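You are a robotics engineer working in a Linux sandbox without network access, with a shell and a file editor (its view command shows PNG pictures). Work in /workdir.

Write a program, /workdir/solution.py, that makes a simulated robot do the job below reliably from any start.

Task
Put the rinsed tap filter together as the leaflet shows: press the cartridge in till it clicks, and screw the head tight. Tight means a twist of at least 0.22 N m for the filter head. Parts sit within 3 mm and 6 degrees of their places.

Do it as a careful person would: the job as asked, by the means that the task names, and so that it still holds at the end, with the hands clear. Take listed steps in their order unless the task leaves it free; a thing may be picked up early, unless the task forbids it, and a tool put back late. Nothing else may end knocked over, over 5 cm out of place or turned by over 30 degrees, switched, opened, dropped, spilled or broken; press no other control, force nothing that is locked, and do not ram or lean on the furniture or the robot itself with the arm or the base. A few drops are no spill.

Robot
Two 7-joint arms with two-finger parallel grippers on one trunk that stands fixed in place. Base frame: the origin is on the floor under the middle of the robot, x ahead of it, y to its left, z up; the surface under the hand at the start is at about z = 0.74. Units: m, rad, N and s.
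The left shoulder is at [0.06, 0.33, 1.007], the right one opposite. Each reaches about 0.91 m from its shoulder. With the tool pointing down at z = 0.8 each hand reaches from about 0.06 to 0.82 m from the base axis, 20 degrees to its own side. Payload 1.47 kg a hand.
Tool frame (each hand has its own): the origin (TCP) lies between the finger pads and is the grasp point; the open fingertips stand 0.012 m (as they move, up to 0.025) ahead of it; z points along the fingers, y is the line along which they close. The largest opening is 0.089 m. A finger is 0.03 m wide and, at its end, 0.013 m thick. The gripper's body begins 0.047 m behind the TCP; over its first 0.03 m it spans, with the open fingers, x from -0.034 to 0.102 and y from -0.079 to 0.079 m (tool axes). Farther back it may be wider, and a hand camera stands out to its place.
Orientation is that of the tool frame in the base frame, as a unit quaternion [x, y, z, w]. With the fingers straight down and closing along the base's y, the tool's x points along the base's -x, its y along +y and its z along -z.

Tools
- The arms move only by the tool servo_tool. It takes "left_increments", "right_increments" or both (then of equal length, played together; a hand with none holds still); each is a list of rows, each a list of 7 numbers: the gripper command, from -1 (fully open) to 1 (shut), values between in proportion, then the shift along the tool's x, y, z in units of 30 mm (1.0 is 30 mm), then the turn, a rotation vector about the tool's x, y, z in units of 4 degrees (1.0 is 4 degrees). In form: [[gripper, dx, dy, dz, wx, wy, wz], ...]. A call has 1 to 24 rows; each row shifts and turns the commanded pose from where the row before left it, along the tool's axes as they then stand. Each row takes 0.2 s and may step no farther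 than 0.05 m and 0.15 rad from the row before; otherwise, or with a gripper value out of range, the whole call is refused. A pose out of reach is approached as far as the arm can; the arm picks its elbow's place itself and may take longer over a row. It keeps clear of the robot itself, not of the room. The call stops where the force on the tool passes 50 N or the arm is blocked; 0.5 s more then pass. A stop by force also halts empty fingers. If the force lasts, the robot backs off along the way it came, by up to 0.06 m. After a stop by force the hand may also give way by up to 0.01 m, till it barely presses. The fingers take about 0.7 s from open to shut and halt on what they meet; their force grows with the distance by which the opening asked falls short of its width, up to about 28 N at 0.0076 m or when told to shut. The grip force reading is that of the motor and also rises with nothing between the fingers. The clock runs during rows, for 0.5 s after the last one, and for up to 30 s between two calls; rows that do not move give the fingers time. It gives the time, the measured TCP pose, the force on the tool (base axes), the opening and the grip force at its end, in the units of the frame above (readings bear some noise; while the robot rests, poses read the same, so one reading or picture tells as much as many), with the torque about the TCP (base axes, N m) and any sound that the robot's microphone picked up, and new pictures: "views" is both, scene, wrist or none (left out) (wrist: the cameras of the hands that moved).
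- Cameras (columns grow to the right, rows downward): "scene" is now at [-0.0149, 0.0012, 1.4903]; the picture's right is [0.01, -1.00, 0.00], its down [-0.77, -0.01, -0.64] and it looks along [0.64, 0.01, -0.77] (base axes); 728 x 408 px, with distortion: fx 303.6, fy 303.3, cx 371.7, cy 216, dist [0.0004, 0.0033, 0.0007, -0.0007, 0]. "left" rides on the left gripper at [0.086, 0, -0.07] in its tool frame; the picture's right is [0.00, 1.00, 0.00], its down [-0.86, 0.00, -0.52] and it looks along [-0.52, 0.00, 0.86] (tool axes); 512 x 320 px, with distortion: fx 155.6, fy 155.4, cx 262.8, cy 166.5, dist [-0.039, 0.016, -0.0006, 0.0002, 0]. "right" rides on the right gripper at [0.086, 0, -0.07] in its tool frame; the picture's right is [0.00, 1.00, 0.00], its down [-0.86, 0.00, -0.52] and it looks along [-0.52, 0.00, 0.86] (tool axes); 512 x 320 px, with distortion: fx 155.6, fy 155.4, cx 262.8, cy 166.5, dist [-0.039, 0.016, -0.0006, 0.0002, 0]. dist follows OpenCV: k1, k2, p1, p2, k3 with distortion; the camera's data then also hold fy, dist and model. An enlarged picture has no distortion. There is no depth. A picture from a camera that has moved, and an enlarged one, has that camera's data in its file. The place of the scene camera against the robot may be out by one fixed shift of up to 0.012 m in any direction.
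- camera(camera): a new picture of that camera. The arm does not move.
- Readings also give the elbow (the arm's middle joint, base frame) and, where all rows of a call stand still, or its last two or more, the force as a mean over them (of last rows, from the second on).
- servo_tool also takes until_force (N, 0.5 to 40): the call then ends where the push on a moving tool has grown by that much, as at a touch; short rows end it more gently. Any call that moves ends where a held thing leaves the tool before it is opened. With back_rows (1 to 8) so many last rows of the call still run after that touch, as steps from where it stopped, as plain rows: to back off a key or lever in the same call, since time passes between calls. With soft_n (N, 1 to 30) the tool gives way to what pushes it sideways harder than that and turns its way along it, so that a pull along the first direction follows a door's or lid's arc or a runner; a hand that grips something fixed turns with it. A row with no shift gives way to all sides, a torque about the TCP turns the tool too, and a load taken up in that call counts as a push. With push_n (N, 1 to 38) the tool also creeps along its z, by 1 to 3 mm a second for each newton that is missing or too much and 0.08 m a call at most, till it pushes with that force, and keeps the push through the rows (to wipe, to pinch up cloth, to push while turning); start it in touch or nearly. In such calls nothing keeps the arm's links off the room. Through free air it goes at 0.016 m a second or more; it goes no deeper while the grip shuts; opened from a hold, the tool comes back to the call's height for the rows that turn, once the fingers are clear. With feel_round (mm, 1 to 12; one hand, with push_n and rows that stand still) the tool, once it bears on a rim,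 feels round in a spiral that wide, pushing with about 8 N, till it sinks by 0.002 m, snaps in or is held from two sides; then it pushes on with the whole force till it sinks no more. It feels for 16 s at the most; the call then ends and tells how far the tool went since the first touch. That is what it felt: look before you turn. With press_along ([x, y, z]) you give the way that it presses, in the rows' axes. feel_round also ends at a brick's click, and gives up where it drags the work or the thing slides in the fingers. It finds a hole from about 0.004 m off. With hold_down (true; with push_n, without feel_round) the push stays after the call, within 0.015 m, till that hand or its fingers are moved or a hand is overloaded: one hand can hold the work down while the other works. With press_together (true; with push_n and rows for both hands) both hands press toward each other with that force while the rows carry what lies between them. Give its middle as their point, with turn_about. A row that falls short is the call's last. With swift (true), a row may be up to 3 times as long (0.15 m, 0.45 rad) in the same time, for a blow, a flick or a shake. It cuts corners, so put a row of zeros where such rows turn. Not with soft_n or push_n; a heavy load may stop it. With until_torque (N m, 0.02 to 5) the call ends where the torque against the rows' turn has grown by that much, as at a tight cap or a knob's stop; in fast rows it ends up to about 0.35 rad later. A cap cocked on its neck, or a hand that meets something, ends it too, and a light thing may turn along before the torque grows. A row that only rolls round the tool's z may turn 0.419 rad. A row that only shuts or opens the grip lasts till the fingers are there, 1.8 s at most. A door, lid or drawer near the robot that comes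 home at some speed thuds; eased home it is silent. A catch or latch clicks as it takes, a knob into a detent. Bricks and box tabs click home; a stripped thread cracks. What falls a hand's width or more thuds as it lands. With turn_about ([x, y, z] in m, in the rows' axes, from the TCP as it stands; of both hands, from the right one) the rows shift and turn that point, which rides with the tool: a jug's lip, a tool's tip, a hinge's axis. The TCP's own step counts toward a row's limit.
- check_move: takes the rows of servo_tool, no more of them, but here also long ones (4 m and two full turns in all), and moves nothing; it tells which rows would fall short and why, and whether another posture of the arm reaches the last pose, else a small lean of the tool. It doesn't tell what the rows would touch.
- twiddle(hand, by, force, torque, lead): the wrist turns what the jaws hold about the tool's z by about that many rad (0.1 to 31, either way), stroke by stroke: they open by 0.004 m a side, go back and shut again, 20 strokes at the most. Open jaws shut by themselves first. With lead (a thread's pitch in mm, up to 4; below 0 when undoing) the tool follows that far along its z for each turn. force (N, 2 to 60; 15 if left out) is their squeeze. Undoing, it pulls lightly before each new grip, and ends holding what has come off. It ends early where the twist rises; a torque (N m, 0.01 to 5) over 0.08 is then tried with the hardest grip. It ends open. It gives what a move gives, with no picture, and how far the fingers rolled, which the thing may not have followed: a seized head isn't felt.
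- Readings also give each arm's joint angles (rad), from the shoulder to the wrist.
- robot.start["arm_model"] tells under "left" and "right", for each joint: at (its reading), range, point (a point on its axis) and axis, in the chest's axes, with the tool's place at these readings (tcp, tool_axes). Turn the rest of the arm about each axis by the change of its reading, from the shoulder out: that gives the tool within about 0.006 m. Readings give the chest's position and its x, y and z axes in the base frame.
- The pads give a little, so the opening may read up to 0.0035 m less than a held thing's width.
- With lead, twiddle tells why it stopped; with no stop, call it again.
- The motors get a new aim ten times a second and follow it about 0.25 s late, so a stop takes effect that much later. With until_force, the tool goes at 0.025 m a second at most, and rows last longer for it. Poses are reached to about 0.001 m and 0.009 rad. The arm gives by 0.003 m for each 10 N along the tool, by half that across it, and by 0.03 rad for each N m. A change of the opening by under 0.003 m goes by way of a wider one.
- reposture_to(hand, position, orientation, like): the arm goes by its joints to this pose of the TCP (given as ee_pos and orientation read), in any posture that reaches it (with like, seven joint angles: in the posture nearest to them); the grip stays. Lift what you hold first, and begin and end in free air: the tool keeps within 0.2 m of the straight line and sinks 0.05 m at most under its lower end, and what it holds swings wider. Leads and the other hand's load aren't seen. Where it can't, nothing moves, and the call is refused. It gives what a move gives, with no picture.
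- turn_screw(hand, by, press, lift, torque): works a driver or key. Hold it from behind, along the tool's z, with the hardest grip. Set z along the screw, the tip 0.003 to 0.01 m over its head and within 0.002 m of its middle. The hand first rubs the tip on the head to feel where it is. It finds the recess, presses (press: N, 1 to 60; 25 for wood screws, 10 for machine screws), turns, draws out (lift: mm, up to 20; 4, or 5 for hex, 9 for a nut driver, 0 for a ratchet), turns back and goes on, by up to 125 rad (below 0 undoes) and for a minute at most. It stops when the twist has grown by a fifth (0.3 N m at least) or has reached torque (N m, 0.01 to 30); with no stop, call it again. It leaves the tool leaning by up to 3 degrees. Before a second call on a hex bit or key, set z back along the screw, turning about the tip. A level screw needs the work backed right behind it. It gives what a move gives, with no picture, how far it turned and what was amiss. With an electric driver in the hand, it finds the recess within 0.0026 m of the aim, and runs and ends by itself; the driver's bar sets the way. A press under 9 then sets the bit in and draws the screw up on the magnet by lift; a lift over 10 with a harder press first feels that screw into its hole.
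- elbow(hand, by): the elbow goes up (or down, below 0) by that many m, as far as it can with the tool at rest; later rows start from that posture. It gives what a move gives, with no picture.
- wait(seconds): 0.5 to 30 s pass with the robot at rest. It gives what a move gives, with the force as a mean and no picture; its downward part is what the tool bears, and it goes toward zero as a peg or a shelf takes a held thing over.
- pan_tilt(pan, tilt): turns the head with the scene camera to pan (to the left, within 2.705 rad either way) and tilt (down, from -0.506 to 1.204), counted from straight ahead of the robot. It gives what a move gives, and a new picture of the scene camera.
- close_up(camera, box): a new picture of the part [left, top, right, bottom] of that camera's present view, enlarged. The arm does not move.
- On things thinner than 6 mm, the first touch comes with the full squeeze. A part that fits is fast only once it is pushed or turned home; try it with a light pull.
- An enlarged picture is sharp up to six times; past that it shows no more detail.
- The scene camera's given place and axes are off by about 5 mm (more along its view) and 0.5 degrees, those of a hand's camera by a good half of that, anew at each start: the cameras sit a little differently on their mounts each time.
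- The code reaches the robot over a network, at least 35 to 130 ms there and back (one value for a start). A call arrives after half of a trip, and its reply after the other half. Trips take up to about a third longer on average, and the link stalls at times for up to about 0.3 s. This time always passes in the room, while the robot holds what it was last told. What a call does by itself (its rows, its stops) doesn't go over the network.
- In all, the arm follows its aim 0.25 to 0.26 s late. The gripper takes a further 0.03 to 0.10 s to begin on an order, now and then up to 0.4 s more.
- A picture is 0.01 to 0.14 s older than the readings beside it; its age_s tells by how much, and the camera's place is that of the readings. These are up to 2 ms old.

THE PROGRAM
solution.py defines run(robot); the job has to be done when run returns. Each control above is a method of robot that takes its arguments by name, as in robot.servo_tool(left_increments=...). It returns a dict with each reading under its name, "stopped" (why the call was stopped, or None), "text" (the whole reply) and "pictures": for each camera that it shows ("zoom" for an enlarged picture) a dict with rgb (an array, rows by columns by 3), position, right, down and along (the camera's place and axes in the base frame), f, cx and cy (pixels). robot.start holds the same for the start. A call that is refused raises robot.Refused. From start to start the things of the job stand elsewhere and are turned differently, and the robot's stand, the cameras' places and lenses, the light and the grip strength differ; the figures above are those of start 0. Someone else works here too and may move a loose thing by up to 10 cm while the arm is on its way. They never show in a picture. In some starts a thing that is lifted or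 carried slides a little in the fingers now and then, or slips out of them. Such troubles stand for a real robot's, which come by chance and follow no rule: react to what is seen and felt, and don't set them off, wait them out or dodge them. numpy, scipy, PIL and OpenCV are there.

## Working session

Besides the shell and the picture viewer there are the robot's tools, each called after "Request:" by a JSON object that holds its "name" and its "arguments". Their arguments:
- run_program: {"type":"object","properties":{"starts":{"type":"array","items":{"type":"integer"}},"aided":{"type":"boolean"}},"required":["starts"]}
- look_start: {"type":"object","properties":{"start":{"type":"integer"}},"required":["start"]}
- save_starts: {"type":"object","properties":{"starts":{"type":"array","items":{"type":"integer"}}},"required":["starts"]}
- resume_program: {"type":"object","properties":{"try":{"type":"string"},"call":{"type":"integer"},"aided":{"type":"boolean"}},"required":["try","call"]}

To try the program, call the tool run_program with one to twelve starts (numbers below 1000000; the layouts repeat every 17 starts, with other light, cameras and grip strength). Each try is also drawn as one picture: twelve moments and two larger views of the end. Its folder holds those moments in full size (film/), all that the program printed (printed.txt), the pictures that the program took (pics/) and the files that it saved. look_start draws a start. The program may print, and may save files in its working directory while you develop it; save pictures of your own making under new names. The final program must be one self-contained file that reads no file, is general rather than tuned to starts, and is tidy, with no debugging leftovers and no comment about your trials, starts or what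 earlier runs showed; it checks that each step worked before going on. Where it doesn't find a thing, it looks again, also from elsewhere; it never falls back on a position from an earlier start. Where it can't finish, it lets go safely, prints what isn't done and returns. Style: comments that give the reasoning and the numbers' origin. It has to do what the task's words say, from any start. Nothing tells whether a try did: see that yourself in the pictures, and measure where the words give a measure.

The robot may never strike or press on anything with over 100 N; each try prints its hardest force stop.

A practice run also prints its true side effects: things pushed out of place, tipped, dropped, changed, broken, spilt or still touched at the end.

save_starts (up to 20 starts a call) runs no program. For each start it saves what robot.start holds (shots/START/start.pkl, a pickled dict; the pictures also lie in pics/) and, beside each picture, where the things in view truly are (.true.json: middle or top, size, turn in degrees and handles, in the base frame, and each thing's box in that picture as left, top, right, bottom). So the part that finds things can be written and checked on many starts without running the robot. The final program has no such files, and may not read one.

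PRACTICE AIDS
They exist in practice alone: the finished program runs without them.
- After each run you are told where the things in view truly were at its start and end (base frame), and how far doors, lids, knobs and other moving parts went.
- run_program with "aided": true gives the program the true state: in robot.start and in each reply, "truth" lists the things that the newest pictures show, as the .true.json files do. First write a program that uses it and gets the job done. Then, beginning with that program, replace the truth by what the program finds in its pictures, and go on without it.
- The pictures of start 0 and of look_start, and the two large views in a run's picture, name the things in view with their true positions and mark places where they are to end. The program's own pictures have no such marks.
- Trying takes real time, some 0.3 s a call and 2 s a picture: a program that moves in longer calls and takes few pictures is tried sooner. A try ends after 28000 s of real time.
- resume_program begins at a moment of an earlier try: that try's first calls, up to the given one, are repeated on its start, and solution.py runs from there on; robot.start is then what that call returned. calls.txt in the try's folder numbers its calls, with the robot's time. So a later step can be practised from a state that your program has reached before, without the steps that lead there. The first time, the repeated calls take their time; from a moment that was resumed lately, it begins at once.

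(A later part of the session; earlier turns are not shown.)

```bash
cd /workdir; ls; wc -l src/*; cat build.sh; ls runs | tail -20
```

```text
G.pkl
__pycache__
askew.py
base.py
build.sh
cont.py
debug.py
dev.py
dims.py
dims2.py
drop.sh
drops.py
ed.py
mont.py
off.py
p12.py
p13.py
p14.py
p15.py
pfr.py
pics
probe1.py
probe10.py
probe11.py
probe2.py
probe3.py
probe4.py
probe5.py
probe6.py
probe7.py
probe8.py
probe9.py
resume.py
ringdrop.py
runs
shots
solution.py
src
src_bak1
start0
t1.py
t10.py
t11.py
t12.py
t2.py
t3.py
t4.py
t5.py
t6.py
t7.py
t8.py
t9.py
util.py
  127 src/a_geometry.py
  138 src/b_shapes.py
  191 src/c_vision.py
  221 src/d_search.py
  198 src/e_arm.py
  277 src/f_plan.py
  439 src/g_job.py
 1591 total
#!/bin/bash
cd /workdir
python3 - "$1" <<'PY'
import glob,sys
s='\n\n'.join(open(f).read() for f in sorted(glob.glob('src/[a-z]_*.py')))
open('solution.py','w').write(s if sys.argv[1]=='final' else s+open('debug.py').read())
PY
python3 -m py_compile solution.py && wc -l solution.py
039_start204
039_start205
039_start206
039_start210
039_start216
039_start217
039_start218
039_start219
039_start220
040_start205
041_start222
041_start227
041_start228
041_start237
042_start224
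042_start225
042_start228
042_start229
042_start232
042_start235
```

```bash
cd /workdir; cat src/a_*.py src/b_*.py
```

```text
"""Puts the tap filter together in the leaflet's order: cartridge (pressed till it clicks), sleeve,
sealing ring, head (screwed tight).

All five parts are bodies of revolution. They are found by their colours and measured by fitting
their outlines to the pictures: roughly from the robot's head, then to about a millimetre from the
hand. Each round of work starts from what is seen: a part that lies is stood up, one that stands is
fitted, one that is on the filter is measured and, if need be, pressed, turned or taken off again.
So a part that has been moved or has slipped is simply the subject of the next round.

Units are m, rad and N, in the base frame, unless a comment says otherwise.
"""
import contextlib
import functools
import math

import cv2
import numpy as np
from scipy.spatial.transform import Rotation

MM = 0.001
UP = np.array([0.0, 0.0, 1.0])


class Setback(Exception):
    """A step went wrong in a way that a new look and a new attempt may mend."""


class GiveUp(Exception):
    """The job cannot be finished."""


# ---------------------------------------------------------------- geometry
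# Poses are 4 x 4 matrices; most helpers also take stacks of their arguments.

def unit(v):
    v = np.asarray(v, float)
    return v / np.linalg.norm(v, axis=-1, keepdims=True)


def rot(vector):
    return Rotation.from_rotvec(vector).as_matrix()


def rotvec(matrix):
    return Rotation.from_matrix(matrix).as_rotvec()


def angle(a, b):
    """Angle between two unit vectors, in degrees."""
    return math.degrees(math.acos(float(np.clip(np.dot(a, b), -1, 1))))


def swing(a, b):
    """The shortest rotation that takes the unit vector a to b."""
    across = np.cross(a, b)
    size = np.linalg.norm(across)
    return rot(across / size * math.atan2(size, np.dot(a, b))) if size > 1e-9 else np.eye(3)


def frame_of(axis, toward=None):
    """Axes (as columns) whose z is the given axis and whose x leans to 'toward'."""
    if toward is None or np.linalg.norm(np.cross(axis, toward)) < 1e-6:
        toward = np.eye(3)[np.argmin(np.abs(axis))]
    y = unit(np.cross(axis, toward))
    return np.column_stack([np.cross(y, axis), y, axis])


def pose_of(axes=np.eye(3), origin=(0, 0, 0)):
    pose = np.zeros(np.broadcast_shapes(np.shape(axes)[:-2], np.shape(origin)[:-1]) + (4, 4))
    pose[..., :3, :3], pose[..., :3, 3], pose[..., 3, 3] = axes, origin, 1
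    return pose


def about(point, turn):
    """The motion that turns about a point."""
    return pose_of(turn, point - turn @ point)


def shifted(pose, shift):
    return pose_of(pose[..., :3, :3], pose[..., :3, 3] + shift)


def carried(pose, points):
    return points @ np.swapaxes(pose[..., :3, :3], -1, -2) + pose[..., None, :3, 3]


def grid(*ranges):
    """All combinations of the given values, one to a row."""
    return np.stack(np.meshgrid(*ranges, indexing='ij'), axis=-1).reshape(-1, len(ranges)).astype(float)


def ramp(x, low, high):
    return np.clip((x - low) / (high - low), 0, 1)


def outside(over):
    """Signed distance to a solid, from how far a point is beyond each pair of its faces."""
    return np.linalg.norm(np.maximum(over, 0), axis=-1) + np.minimum(over.max(axis=-1), 0)


SPINS = pose_of(rot(np.radians(np.arange(0, 360, 15))[:, None] * UP))      # all round the z axis


class Box:
    """A box between two corners, given in the frame of a pose."""

    def __init__(self, low, high, pose=pose_of()):
        self.low, self.high, self.pose = np.minimum(low, high), np.maximum(low, high), pose

    def local(self, points):
        return (points - self.pose[:3, 3]) @ self.pose[:3, :3]

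    def gap(self, points):
        local = self.local(points)
        return outside(np.maximum(self.low - local, local - self.high))

    def distance(self, eye, rays):
        """How far each ray runs before it meets the box."""
        ends = (np.array([self.low, self.high]) - self.local(eye))[:, None] / (rays @ self.pose[:3, :3] + 1e-12)
        enter, leave = ends.min(axis=0).max(axis=1), ends.max(axis=0).min(axis=1)
        return np.where((enter < leave) & (enter > 0), enter, np.inf)

    def skin(self, spacing):
        """Points on its faces; the spacing may differ from axis to axis."""
        counts = np.ceil((self.high - self.low) / spacing).astype(int) + 1
        points = grid(*map(np.linspace, self.low, self.high, counts))
        return carried(self.pose, points[np.any((points == self.low) | (points == self.high), axis=1)])
# ---------------------------------------------------------------- the parts

class Shape:
    """A body of revolution. The outline runs round its half section, counter-clockwise:
    (radius, height over the foot, colour of the stretch that begins there), in mm."""

    def __init__(self, name, colour, outline, two_way=False):
        self.name, self.colour, self.two_way = name, colour, two_way
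        self.corners = np.array([c[:2] for c in outline]) * MM
        self.next = np.roll(self.corners, -1, axis=0)
        self.colours = np.array([c[2] for c in outline] + ['air'])
        self.radius, self.length = self.corners.max(axis=0)
        run = unit(self.next - self.corners)
        self.normals = np.column_stack([run[:, 1], -run[:, 0]])

    def hit(self, eye, rays):
        """Distance and colour at which each unit ray first meets the shape (its own axes)."""
        # A stretch is the cone  n_r * r + n_z * z = k; squared, that is quadratic along a ray.
        n_r, n_z = self.normals.T
        k = (self.normals * self.corners).sum(axis=1) - n_z * eye[2]
        dz = rays[:, 2:] * n_z
        a = n_r ** 2 * (rays[:, :2] ** 2).sum(axis=1, keepdims=True) - dz ** 2
        b = n_r ** 2 * (rays[:, :2] @ eye[:2])[:, None] + k * dz
        c = n_r ** 2 * (eye[:2] @ eye[:2]) - k ** 2
        flat = np.abs(n_r) < 1e-9
        run = self.next - self.corners
        best = np.full(a.shape, np.inf)
        with np.errstate(all='ignore'):
            root = np.where(flat, 0, np.sqrt(b * b - a * c))
            for t in ((-b - root) / a, (-b + root) / a):
                r = np.hypot(eye[0] + t * rays[:, :1], eye[1] + t * rays[:, 1:2]) - self.corners[:, 0]
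                z = eye[2] + t * rays[:, 2:] - self.corners[:, 1]
                share = (r * run[:, 0] + z * run[:, 1]) / (run ** 2).sum(axis=1)
                met = (t > 0) & (share >= 0) & (share <= 1) & (np.abs(r * n_r + z * n_z) < 1e-6)
                best = np.where(met & (t < best), t, best)
        distance = best.min(axis=1)
        return distance, self.colours[np.where(np.isfinite(distance), best.argmin(axis=1), -1)]

    def contours(self, eye, spacing):
        """Points and tangents of the corner circles and side outlines that an eye in the x-z
        plane can see."""
        points, tangents = [], []
        outward = unit(self.normals + np.roll(self.normals, 1, axis=0))
        lift = 0.03 * MM    # off the surface, so that a point does not hide itself
        for (r, z), end, normal, out in zip(self.corners, self.next, self.normals, outward):
            if r > 0:
                turn = np.linspace(0, 2 * np.pi, int(2 * np.pi * r / spacing) + 4, endpoint=False)
                cos, sin = np.cos(turn), np.sin(turn)
                r1, z1 = (r, z) + lift * out
                points.append(np.column_stack([r1 * cos, r1 * sin, z1 + 0 * cos]))
                tangents.append(np.column_stack([-sin, cos, 0 * cos]))
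            if normal[0] > 0.1:
                cos = (r + normal[1] / normal[0] * (z - eye[2])) / max(eye[0], 1e-9)
                if abs(cos) < 1:
                    run = end - (r, z)
                    count = int(np.hypot(*run) / spacing) + 1
                    line = (r, z) + lift * normal + (np.arange(count)[:, None] + 0.5) / count * run
                    for sin in (math.sqrt(1 - cos ** 2), -math.sqrt(1 - cos ** 2)):
                        spread = np.array([[cos, sin, 0], [0, 0, 1]])
                        points.append(line @ spread)
                        tangents.append(np.tile(unit(run @ spread), (count, 1)))
        points, tangents = np.vstack(points), np.vstack(tangents)
        reach = np.linalg.norm(points - eye, axis=1)
        seen = self.hit(eye, (points - eye) / reach[:, None])[0] > reach
        return points[seen], tangents[seen]


# Outlines as measured in close-ups. 'mixed' surfaces (the sleeve's ribs and gauze, the bowl's
# hexagon, dark bores) have no colour to rely on.
BOWL = Shape('bowl', 'white', [
    (0, 0, 'mixed'), (31, 0, 'mixed'), (31, 12, 'mixed'), (27, 12.1, 'mixed'), (27, 18, 'bright'),
    (27, 50, 'bright'), (23.3, 50, 'bright'), (23.3, 64, 'bright'), (20.4, 64, 'shade'), (20.4, 6, 'shade'),
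    (0, 6, 'shade')])
CARTRIDGE = Shape('cartridge', 'orange', [
    (0, 10, 'mixed'), (6.5, 10, 'blue'), (6.5, 0, 'blue'), (14.8, 0, 'blue'), (14.7, 10, 'orange'),
    (14.7, 66, 'blue'), (15, 70, 'blue'), (10, 75, 'blue'), (6.6, 75, 'blue'), (6.6, 83, 'blue'), (0, 83, 'mixed')])
SLEEVE = Shape('sleeve', 'green', [
    (16.2, 0, 'green'), (19.1, 0, 'green'), (19.1, 8, 'green'), (18.4, 8, 'mixed'), (18.4, 32, 'green'),
    (19.1, 32, 'green'), (19.1, 40, 'green'), (18.4, 40, 'mixed'), (18.4, 64, 'green'), (19.1, 64, 'green'),
    (19.1, 72, 'green'), (16.2, 72, 'green'), (16.2, 64, 'mixed'), (16.2, 8, 'green')], two_way=True)
RING = Shape('ring', 'red', [
    (24.3, 0, 'red'), (28.3, 0, 'red'), (28.3, 4, 'red'), (24.3, 4, 'red')], two_way=True)
HEAD = Shape('head', 'blue', [
    (24, 0, 'blue'), (28, 0, 'blue'), (28.1, 33, 'blue'), (27.8, 37, 'blue'), (26.2, 40, 'blue'), (21, 42.3, 'blue'),
    (13.9, 42.3, 'black'), (13.9, 55, 'black'), (9, 55, 'black'), (9, 42, 'mixed'), (0, 42, 'mixed'), (0, 38, 'blue'),
    (24, 38, 'blue')])


class Body:
    """A shape at a place: the middle of its foot, and its axis from foot to top."""

    def __init__(self, shape, foot, axis=UP):
        self.shape, self.foot, self.axis = shape, np.array(foot, float), unit(axis)

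    def at(self, height):
        return self.foot + height * self.axis

    @property
    def middle(self):
        return self.at(self.shape.length / 2)

    @property
    def frame(self):
        return pose_of(frame_of(self.axis, UP), self.foot)

    def moved(self, motion):
        return Body(self.shape, motion[:3, :3] @ self.foot + motion[:3, 3], motion[:3, :3] @ self.axis)

    def shifted(self, shift):
        return Body(self.shape, self.foot + shift, self.axis)

    def reversed(self):
        return Body(self.shape, self.at(self.shape.length), -self.axis)

    def onto(self, other):
        """The least motion that brings this body to the other's place."""
        return shifted(about(self.middle, swing(self.axis, other.axis)), other.middle - self.middle)

    def skin(self):
        """Points on its corner circles and halfway between them."""
        r, z = np.vstack([self.shape.corners, (self.shape.corners + self.shape.next) / 2]).T
        turn = np.linspace(0, 2 * np.pi, 12, endpoint=False)[:, None]
        points = np.stack([r * np.cos(turn), r * np.sin(turn), z + 0 * turn], axis=-1)
        return carried(self.frame, points.reshape(-1, 3))

    def gap(self, points):
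        """Signed distance to the cylinder round it."""
        offset = points - self.middle
        along = offset @ self.axis
        out = np.sqrt(np.maximum((offset ** 2).sum(axis=-1) - along ** 2, 0))
        return outside(np.stack([out - self.shape.radius, np.abs(along) - self.shape.length / 2], axis=-1))

    def hit(self, eye, rays):
        axes = frame_of(self.axis)
        return self.shape.hit((eye - self.foot) @ axes, rays @ axes)

    def distance(self, eye, rays):
        return self.hit(eye, rays)[0]
```

```bash
cd /workdir; cat src/c_*.py src/d_*.py
```

```text
# ---------------------------------------------------------------- pictures

class View:
    """A picture with its camera. 'tint' is the colour of the grey plate in that camera."""

    def __init__(self, picture, tint=(1, 1, 1)):
        self.rgb = picture['rgb'].astype(np.float32) / np.float32(tint)
        self.size = np.array(self.rgb.shape[1::-1])
        self.eye = np.array(picture['position'], float)
        self.axes = Rotation.from_matrix(
            np.column_stack([picture['right'], picture['down'], picture['along']])).as_matrix()
        self.focal = np.array([picture['f'], picture.get('fy', picture['f'])])
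        self.centre = np.array([picture['cx'], picture['cy']])
        self.dist = picture.get('dist')
        self.blockers = []      # things that may stand between this camera and a part
        self._scores = {}

    def correct(self, error):
        """Moves the camera by a mounting error (shift, turn) given in its own axes."""
        self.eye = self.eye + self.axes @ error[:3]
        self.axes = self.axes @ rot(error[3:])
        return self

    def depth(self, points):
        return (points - self.eye) @ self.axes[:, 2]

    def pixel(self, points, error=None):
        local = (points - self.eye) @ self.axes
        if error is not None:
            local = (local - error[:3]) @ rot(error[3:])
        xy = local[..., :2] / np.maximum(local[..., 2:], 1e-3)
        if self.dist is not None:
            k1, k2, p1, p2, k3 = self.dist
            x, y = xy[..., 0], xy[..., 1]
            r2 = x * x + y * y
            gain = 1 + r2 * (k1 + r2 * (k2 + r2 * k3))
            xy = np.stack([x * gain + 2 * p1 * x * y + p2 * (r2 + 2 * x * x),
                           y * gain + 2 * p2 * x * y + p1 * (r2 + 2 * y * y)], axis=-1)
        return self.centre + self.focal * xy

    def rays(self, pixels):
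        """Lines of sight, for an enlarged picture: that has no distortion."""
        xy = (pixels - self.centre) / self.focal
        return unit(np.column_stack([xy, np.ones(len(xy))]) @ self.axes.T)

    def inside(self, pixels, margin=0):
        return np.all((pixels >= margin) & (pixels <= self.size - 1 - margin), axis=-1)

    def colour_at(self, points):
        """The usual colour at those of the points that are in the picture."""
        pixels = self.pixel(points)
        return np.median(sample(self.rgb, pixels[self.inside(pixels)]), axis=0)

    def score(self, colour):
        """How much each pixel looks like the colour, 0 to 1."""
        if colour not in self._scores:
            # Logs of colour ratios do not depend on shading; the offset calms dark pixels. Each
            # ramp runs from just outside the surroundings' values to just inside the part's.
            red, green, blue = np.moveaxis(np.log(cv2.GaussianBlur(self.rgb, (0, 0), 0.7) + 8), -1, 0)
            warm, cool, light = red - green, blue - green, (red + green + blue) / 3
            light = light - np.median(light)
            self._scores[colour] = {
                'blue': lambda: ramp(cool, 0.15, 0.4),
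                'green': lambda: ramp(np.minimum(-warm, -cool), 0.1, 0.35),
                'red': lambda: ramp(warm, 0.35, 0.7) * ramp(cool, -0.6, -0.4),
                'orange': lambda: ramp(np.minimum(1.4 * warm, -cool), 0.12, 0.28) * ramp(-warm, -0.65, -0.45),
                'white': lambda: ramp(red - np.median(red), 0.25, 0.5) * ramp(cool, -0.35, -0.25),
                'grey': lambda: ramp(warm, -0.17, -0.06) * ramp(-light, -0.25, -0.1),
                'bright': lambda: light / 0.3,      # only its steps count
            }[colour]().astype(np.float32)
        return self._scores[colour]

    def blocked(self, points):
        reach = np.linalg.norm(points - self.eye, axis=1)
        rays = (points - self.eye) / reach[:, None]
        hidden = np.zeros(len(points), bool)
        for thing in self.blockers:
            hidden |= thing.distance(self.eye, rays) < reach - 0.7 * MM
        return hidden


def sample(image, pixels):
    """Bilinear look-up at an array of pixel places of any shape."""
    flat = pixels.reshape(-1, 2).astype(np.float32)
    padded = np.resize(flat, (len(flat) // 1024 + 1, 1024, 2))
    values = cv2.remap(image, padded, None, cv2.INTER_LINEAR, borderMode=cv2.BORDER_REPLICATE)
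    return values.reshape(-1, *image.shape[2:])[:len(flat)].reshape(*pixels.shape[:-1], *image.shape[2:])


class Edges:
    """The colour edges that a body should show in a view, paired with the edges that are there."""

    def __init__(self, view, body, search):
        axes = frame_of(body.axis, view.eye - body.foot)
        eye = (view.eye - body.foot) @ axes
        self.view = view
        self.scale = max(view.depth(body.middle), 0.03) / view.focal[0]     # metres a pixel
        local, tangents = body.shape.contours(eye, max(1.5 * MM, 2 * self.scale))
        points = body.foot + local @ axes.T
        pixels = view.pixel(points)
        along = unit(view.pixel(points + 0.1 * MM * tangents @ axes.T) - pixels + 1e-9)
        normals = np.column_stack([-along[:, 1], along[:, 0]])

        # Keep the contours that have a sure colour on one side and another on the far side,
        # with the normal pointing away from the sure colour.
        step = max(0.8, 0.6 * MM / self.scale)
        sides = [body.shape.hit(eye, view.rays(pixels + s * step * normals) @ axes)[1] for s in (-1, 1)]
        vague = ('air', 'mixed', 'black', 'shade')
        swap = np.isin(sides[0], vague)
        colours = np.where(swap, sides[1], sides[0])
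        normals[swap] *= -1
        keep = (sides[0] != sides[1]) & ~np.isin(colours, vague) & view.inside(pixels, 4)
        if body.shape is BOWL:
            keep &= (sides[0] != 'mixed') & (sides[1] != 'mixed')
        for s in (-1.5, 1.5):
            keep &= ~view.blocked(points + s * MM * normals @ view.axes[:, :2].T)
        points, pixels, normals, colours = points[keep], pixels[keep], normals[keep], colours[keep]
        self.sure = ((sides[0] != 'mixed') & (sides[1] != 'mixed'))[keep]

        # Along each normal, take the nearest place where that colour ends.
        span = int(np.clip(search / self.scale, 3, 60))
        width = 3 if self.scale < 0.6 * MM else 2
        offsets = np.arange(-span - width, span + width + 1)
        lines = pixels[:, None] + offsets[:, None] * normals[:, None]
        profile = np.zeros(lines.shape[:2])
        for colour in np.unique(colours):
            profile[colours == colour] = sample(view.score(colour), lines[colours == colour])
        total = np.cumsum(np.pad(profile, ((0, 0), (1, 0))), axis=1)
        at = np.arange(width, len(offsets) - width)
        drop = (total[:, at] - total[:, at - width] - total[:, at + width + 1] + total[:, at + 1]) / width
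        best = np.argmax(np.minimum(drop, 0.9) * (1 - 0.35 * np.abs(offsets[at]) / span), axis=1)
        self.found = drop[np.arange(len(best)), best] > 0.45
        spots = pixels + offsets[at][best, None] * normals

        # To a fraction of a pixel: where the colour is halfway between that of the two sides.
        fine = np.arange(-width - 1, width + 1.1, 0.5)
        for _ in range(2):
            rgb = sample(view.rgb, spots[:, None] + fine[:, None] * normals[:, None])
            near, far = rgb[:, :2].mean(axis=1), rgb[:, -2:].mean(axis=1)
            change = np.abs(np.einsum('nkc,nc->nk', np.diff(rgb, axis=1), near - far)) ** 2 + 1e-6
            middle = change @ (fine[1:] + fine[:-1]) / 2 / change.sum(axis=1)
            spots = spots + middle[:, None] * normals
        self.points, self.spots, self.normals = points, spots, normals

    def misses(self, points=None, error=None):
        """How far each model edge is from the edge found, in pixels."""
        pixels = self.view.pixel(self.points if points is None else points, error)
        return ((pixels - self.spots) * self.normals).sum(axis=1)


def fit(body, views, searches=(6, 3, 1.5, 1), trust=(20 * MM, 0.5), mount=False):
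    """Moves the body until its edges lie on those in the views. 'searches' are the distances (mm)
    searched in successive rounds, 'trust' the spread allowed to the given place and axis. With
    'mount', the cameras' common mounting error is fitted too, and the views are corrected by it.
    Returns the body, the share of its edges that were found in place, and that error."""
    first, error = body, np.zeros(6)
    # The hand cameras sit within about 3 mm and 0.3 degrees of their given places.
    spread = np.concatenate([np.ones(3) * trust[0], [trust[1]] * 2, np.repeat([3 * MM, 0.006], 3 * mount)])
    for search in searches:
        edges = [Edges(view, body, search * MM) for view in views]
        found = np.concatenate([e.found for e in edges])
        if found.sum() < 12:
            return body, 0.0, error
        tolerance = np.concatenate([np.full(len(e.found), max(0.5, 0.2 * search * MM / e.scale)) for e in edges])
        pivot, across = body.middle, frame_of(body.axis)[:, :2]

        def misses(x):
            turn = rot(across @ x[3:5])
            return np.concatenate([e.misses((e.points - pivot) @ turn.T + pivot + x[:3], x[5:] if mount else None)
                                   for e in edges])

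        drift = np.concatenate([pivot - first.middle, np.cross(first.axis, body.axis) @ across, error[:6 * mount]])
        x = np.zeros(len(spread))
        slope = np.column_stack([(misses(1e-5 * unit_step) - misses(x)) / 1e-5 for unit_step in np.eye(len(x))])
        for round_ in range(6):
            miss = misses(x)
            # Cauchy weights; neighbouring edges err alike, so ten count as one against the prior.
            weight = found / (1 + (miss / (tolerance * max(1, 3 - round_))) ** 2) / tolerance ** 2 / 10
            x = x - np.linalg.solve(slope.T @ (slope * weight[:, None]) + np.diag(spread ** -2.0),
                                    slope.T @ (weight * miss) + (x + drift) / spread ** 2)
        body = body.moved(about(pivot, rot(across @ x[3:5]))).shifted(x[:3])
        if mount:
            error = error + x[5:]
            for view in views:
                view.correct(x[5:])
    limit = np.concatenate([np.full(len(e.found), max(1.0, 0.5 * MM / e.scale)) for e in edges])
    sure = np.concatenate([e.sure for e in edges])
    if mount:
        x[5:] = 0
    good = found & (np.abs(misses(x)) < limit)
    return body, good[sure].sum() / max(sure.sum(), 20), error
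# ---------------------------------------------------------------- finding things

def likeness(view, body, shifts):
    """For each shift of the body: how much of it shows its colours, less how much of its
    surroundings does. 1 is a perfect match."""
    span = math.hypot(body.shape.radius, body.shape.length / 2) + 6 * MM
    steps = np.arange(-span, span, 2 * MM)
    points = body.middle + grid(steps, steps) @ frame_of(unit(body.middle - view.eye))[:, :2].T
    rays = unit(points - view.eye)
    distance, colours = body.hit(view.eye, rays)
    solid = np.isfinite(distance)
    points[solid] = view.eye + distance[solid, None] * rays[solid]
    near = cv2.dilate(solid.reshape(len(steps), -1).astype(np.uint8), np.ones((7, 7))).ravel() > 0
    points, colours = points[near], np.where(colours == 'bright', 'white', colours)[near]
    pixels = view.pixel(points)
    seen = view.inside(pixels) & ~view.blocked(points)
    slides = view.pixel(body.middle + shifts) - view.pixel(body.middle)

    def mean(colour, where):
        chosen = pixels[seen & where]
        chosen = chosen[np.linspace(0, len(chosen) - 1, min(len(chosen), 150)).astype(int)]
        return sample(view.score(colour), chosen + slides[:, None]).sum(axis=1) / max(len(chosen), 20)

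    own = [c for c in ('white', 'orange', 'green', 'red', 'blue') if np.any(colours == c)]
    others = ~np.isin(colours, ('mixed', 'shade'))
    contrasts = [mean(c, colours == c) - mean(c, others & (colours != c)) for c in own]
    return np.mean(contrasts, axis=0) if own else np.zeros(len(shifts))


def confirm(view, guess, searches=(5, 3, 1.5, 1)):
    """Fits a body to the view from a near guess. Returns it and how sure that is, 0 to 1."""
    body, quality, _ = fit(guess, [view], searches, trust=(8 * MM, 0.25))
    return body, (quality + likeness(view, body, np.zeros((1, 3)))[0]) / 2


def best_of(view, guesses, tried=3, allowed=lambda points: True):
    """The surest fit from the best matching guesses, each a body and the shifts that it may have."""
    rated = []
    for body, shifts in guesses:
        match = likeness(view, body, shifts) * allowed(body.middle + shifts)
        rated.append((match.max(), body.shifted(shifts[np.argmax(match)])))
    fits = [confirm(view, body) for match, body in sorted(rated, key=lambda r: -r[0])[:tried] if match > 0.25]
    return max(fits, key=lambda f: f[1], default=(None, 0.0))


def resting_axes(shape):
    """The ways in which a shape can rest on a flat surface."""
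    axes = [UP] if shape.two_way else [UP, -UP]
    if shape is not RING:
        axes += [rot(UP * math.radians(a))[:, 0] for a in range(0, 180 if shape.two_way else 360, 15)]
    return axes


def search(shape, view, bench):
    """Looks for a shape anywhere in the view. Returns the best body and how sure that is (0 to 1)."""
    # Seeds: the places on the table, as seen from above, that show most of the shape's colour.
    xs, ys = np.arange(*REACH_X, 2.5 * MM), np.arange(*REACH_Y, 2.5 * MM)
    places = grid(xs, ys, [bench.table + shape.length / 2])
    pixels = view.pixel(places)
    amount = sample(view.score(shape.colour), pixels) * view.inside(pixels) * (view.depth(places) > 0)
    amount = cv2.GaussianBlur(amount.reshape(len(xs), -1).astype(np.float32), (0, 0), shape.radius / (3 * MM)).ravel()
    amount *= bench.is_open(places, 2 * shape.radius)
    near, shifts = np.arange(-6, 7, 3) * MM, np.arange(-30, 31, 3) * MM
    guesses = [(body, grid(near, near, near)) for body in bench.on_bowl(shape)]
    for _ in range(5):
        seed = places[np.argmax(amount)]
        if amount.max() < 0.04:
            break
        amount *= np.linalg.norm(places - seed, axis=1) > 0.05
        for axis in resting_axes(shape):
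            body = Body(shape, seed - axis * shape.length / 2, axis)
            guesses.append((bench.rested(body, view.eye), grid(shifts, shifts, [0])))
    return best_of(view, guesses, 4, lambda points: bench.is_open(points, 0))


def find_sheet(view, colour, sides, xs, ys, yaws):
    """The pose (a shift and a yaw) at which the sides of a sheet best part its colour from what
    lies round it, and that contrast. A side is (from, to, outward) in the sheet's frame."""
    line = np.vstack([np.linspace(a, b, 20) for a, b, _ in sides])
    out = np.repeat([side[2] for side in sides], 20, axis=0)
    steps = np.array([xs[1] - xs[0], ys[1] - ys[0], yaws[1] - yaws[0]])
    places = grid(xs, ys, yaws)
    for band in (20, 10, 5, 3, 3):
        poses = pose_of(rot(places[:, 2:] * UP), places * (1, 1, 0))
        pattern = np.vstack([line + share * band * MM * out for share in (-1, -0.4, 0.4, 1)])
        signs = np.repeat([1, -1], len(pattern) // 2) * 2 / len(pattern)
        contrast = np.concatenate([sample(view.score(colour), view.pixel(carried(some, pattern))) @ signs
                                   for some in np.array_split(poses, len(poses) // 1000 + 1)])
        best = np.argmax(contrast)
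        steps = steps / 2.5
        places = places[best] + grid(*[np.arange(-3, 4)] * 3) * steps
    return poses[best], contrast[best]


# ---------------------------------------------------------------- the bench

TABLE = 0.74                                    # given; corrected once the bowl is measured
REACH_X, REACH_Y = (0.25, 0.95), (-0.8, 0.8)    # what the hands can get to
# The fixtures, as measured in pictures: the plate with the bowl's socket in its middle, two rails
# that hold the ring 8 mm up, and the leaflet, an A3 sheet that leans back on a stand.
PLATE = np.array([0.11, 0.18, 0.010])           # half sides, thickness
SOCKET = Shape('socket', None, [(0, 0, 'mixed'), (42, 0, 'mixed'), (42, 12, 'mixed'), (0, 12, 'mixed')])
TABLE_FRONT, TABLE_HALF = 0.205, 0.6            # from the plate's middle to the table's edges
COUNTER = 0.02                                  # a counter at the left end is this much higher
RAILS = np.array([0.022, 0.036, 0.008])         # half sides of the pair, height
LEAFLET_HALF, LEAFLET_HIGH, LEAFLET_LEAN = 0.21, 0.297, math.radians(27)
# Height of each part's foot over the bowl's when it is home: the bowl's floor, its shoulder,
# the ring's top.
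SEAT = {CARTRIDGE: 6 * MM, SLEEVE: 6 * MM, RING: 50 * MM, HEAD: 54 * MM}
# The ways in which the ring can hang on the filter: round the neck, over the sleeve's top, hooked on
# the sleeve or the rim. Each is its tilt (degrees), and its middle's way out and height (mm).
PERCHES = ((20, 3, 61), (35, 6, 68), (50, 12, 71), (80, 25, 54), (87, 30, 40))


class Bench:
    """What is known of the table and the things on it."""

    def __init__(self, view):
        """Finds the plate and the leaflet in a view from the robot's head."""
        self.table, self.bowl, self.rails = TABLE, None, None
        self.parts = {}         # where each loose part was last seen
        self.fitted = []        # the shapes that are home
        x, y, top = PLATE + TABLE * UP
        sides = [((s * x, -y, top), (s * x, y, top), (s, 0, 0)) for s in (-1, 1)]
        sides += [((-x, s * y, top), (x, s * y, top), (0, s, 0)) for s in (-1, 1)]
        self.plate, plate_sure = find_sheet(view, 'grey', sides, np.arange(0.36, 0.85, 0.02),
                                            np.arange(-0.36, 0.37, 0.02), np.radians(np.arange(-90, 90, 10)))
        # Only the leaflet's lower third is seen against the table.
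        slope = rot([0, LEAFLET_LEAN, 0])[:, 2]
        feet = [np.array([0, s * LEAFLET_HALF, TABLE]) for s in (-1, 1)]
        sides = [(feet[0], feet[1], -slope)] * 2 + [(f, f + 0.1 * slope, (0, np.sign(f[1]), 0)) for f in feet]
        self.leaflet, leaflet_sure = find_sheet(view, 'white', sides, np.arange(0.5, 1.1, 0.02),
                                                np.arange(-0.44, 0.45, 0.02), np.radians(np.arange(-50, 51, 6)))
        bowl = Body(BOWL, self.plate[:3, 3] + top * UP)
        shifts = grid(*[np.arange(-20, 21, 2) * MM] * 2, [0])
        match = likeness(view, bowl, shifts)
        bowl, _, _ = fit(bowl.shifted(shifts[np.argmax(match)]), [view], (4, 2), trust=(5 * MM, 0.001))
        self.bowl = self.rested(bowl, view.eye)
        self.sure = min(plate_sure, leaflet_sure, match.max())

    def anchor(self, bowl):
        """Moves all that is known so that it agrees with a better measure of the bowl."""
        shift = bowl.foot - self.bowl.foot
        self.bowl, self.table = bowl, self.table + shift[2]
        self.plate[:2, 3] = bowl.foot[:2]
        self.leaflet[:2, 3] += shift[:2]
        self.parts = {shape: body.shifted(shift) for shape, body in self.parts.items()}
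        return shift

    def put_rails_under(self, ring):
        self.rails = Box(RAILS * (-1, -1, 0), RAILS + (self.table + PLATE[2]) * UP,
                         pose_of(self.plate[:3, :3], ring.foot * (1, 1, 0)))

    def plate_points(self):
        """Points all over the plate's top."""
        shares = grid(np.linspace(-0.9, 0.9, 15), np.linspace(-0.9, 0.9, 25), [1])
        return carried(self.plate, shares * PLATE + self.table * UP)

    def ledges(self, pad=0.0):
        """The low fixtures: the plate, the counter and the rails."""
        plate = Box(-(PLATE + pad) * (1, 1, 0), (*PLATE[:2] + pad, self.table + PLATE[2]), self.plate)
        counter = Box((-1, TABLE_HALF - pad, 0), (1, 1, self.table + COUNTER), self.plate)
        return [box for box in (plate, counter, self.rails) if box]

    def inset(self, points):
        """How far the points are inside the table's front and ends."""
        local = (points - self.plate[:3, 3]) @ self.plate[:3, :3]
        return local[..., 0] + TABLE_FRONT, TABLE_HALF - np.abs(local[..., 1])

    def floor(self, points):
        """Height of the surface under the points."""
        height = np.full(points.shape[:-1], self.table)
        for box in self.ledges():
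            height[box.gap(points * (1, 1, 0) + TABLE / 2 * UP) < 0] = box.high[2]
        return height

    def rested(self, body, eye):
        """The body slid along the line of sight, on which one picture is vague, till it lies on something."""
        sight = unit(body.middle - eye)
        for _ in range(2):
            skin = body.skin()
            body = body.shifted(sight / sight[2] * np.max(self.floor(skin) - skin[:, 2]))
        return body

    def is_open(self, points, margin):
        """Whether a part could lie there: over the table, and not behind the leaflet, whose
        drawings have the parts' colours."""
        local = (points - self.leaflet[:3, 3]) @ self.leaflet[:3, :3]
        hidden = (local[..., 0] > margin) & (np.abs(local[..., 1]) < LEAFLET_HALF + 0.6 * local[..., 0])
        return ~hidden & (np.minimum(*self.inset(points)) > -0.02 - margin)

    def on_bowl(self, shape):
        """Places at which a part may sit on the bowl: home, or caught higher up."""
        places = [Body(shape, self.bowl.at(SEAT[shape] + up * MM)) for up in (0, 10, 20, 30)]
        if shape is RING:
            for tilt, out, up in PERCHES:
                axis = rot([0, math.radians(tilt), 0])[:, 2]
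                body = Body(RING, np.array([out, 0, up]) * MM - axis * RING.length / 2, axis)
                places += [body.moved(spin).shifted(self.bowl.foot) for spin in SPINS[::2]]
        return places

    def is_on_bowl(self, body):
        offset = body.middle - self.bowl.foot
        return np.hypot(*offset[:2]) < BOWL.radius + 5 * MM and offset[2] > 0.03

    def clear_of_filter(self, shape):
        """How far over its seat a part is 15 mm clear of what is built so far."""
        top = max([BOWL.length] + [SEAT[s] + s.length for s in self.fitted])
        return top - SEAT[shape] + 15 * MM

    def bodies(self, without=()):
        """The bowl and the parts. Leaving out the bowl leaves out all that is fitted to it."""
        built = [self.bowl] + [Body(s, self.bowl.at(SEAT[s])) for s in self.fitted]
        return [b for b in built * (BOWL not in without) + list(self.parts.values()) if b.shape not in without]

    def obstacles(self, without=()):
        """The low fixtures, and everything else. The sheet is taken 6 mm nearer than it is seen."""
        leaning = self.leaflet @ pose_of(rot([0, LEAFLET_LEAN, 0]), self.table * UP)
        side = LEAFLET_HALF + 0.01
        things = [Box((-6 * MM, -side, -0.01), (0.1, side, LEAFLET_HIGH + 0.01), leaning), Body(SOCKET, self.bowl.foot)]
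        return self.ledges(2 * MM), things + self.bodies(without)
```

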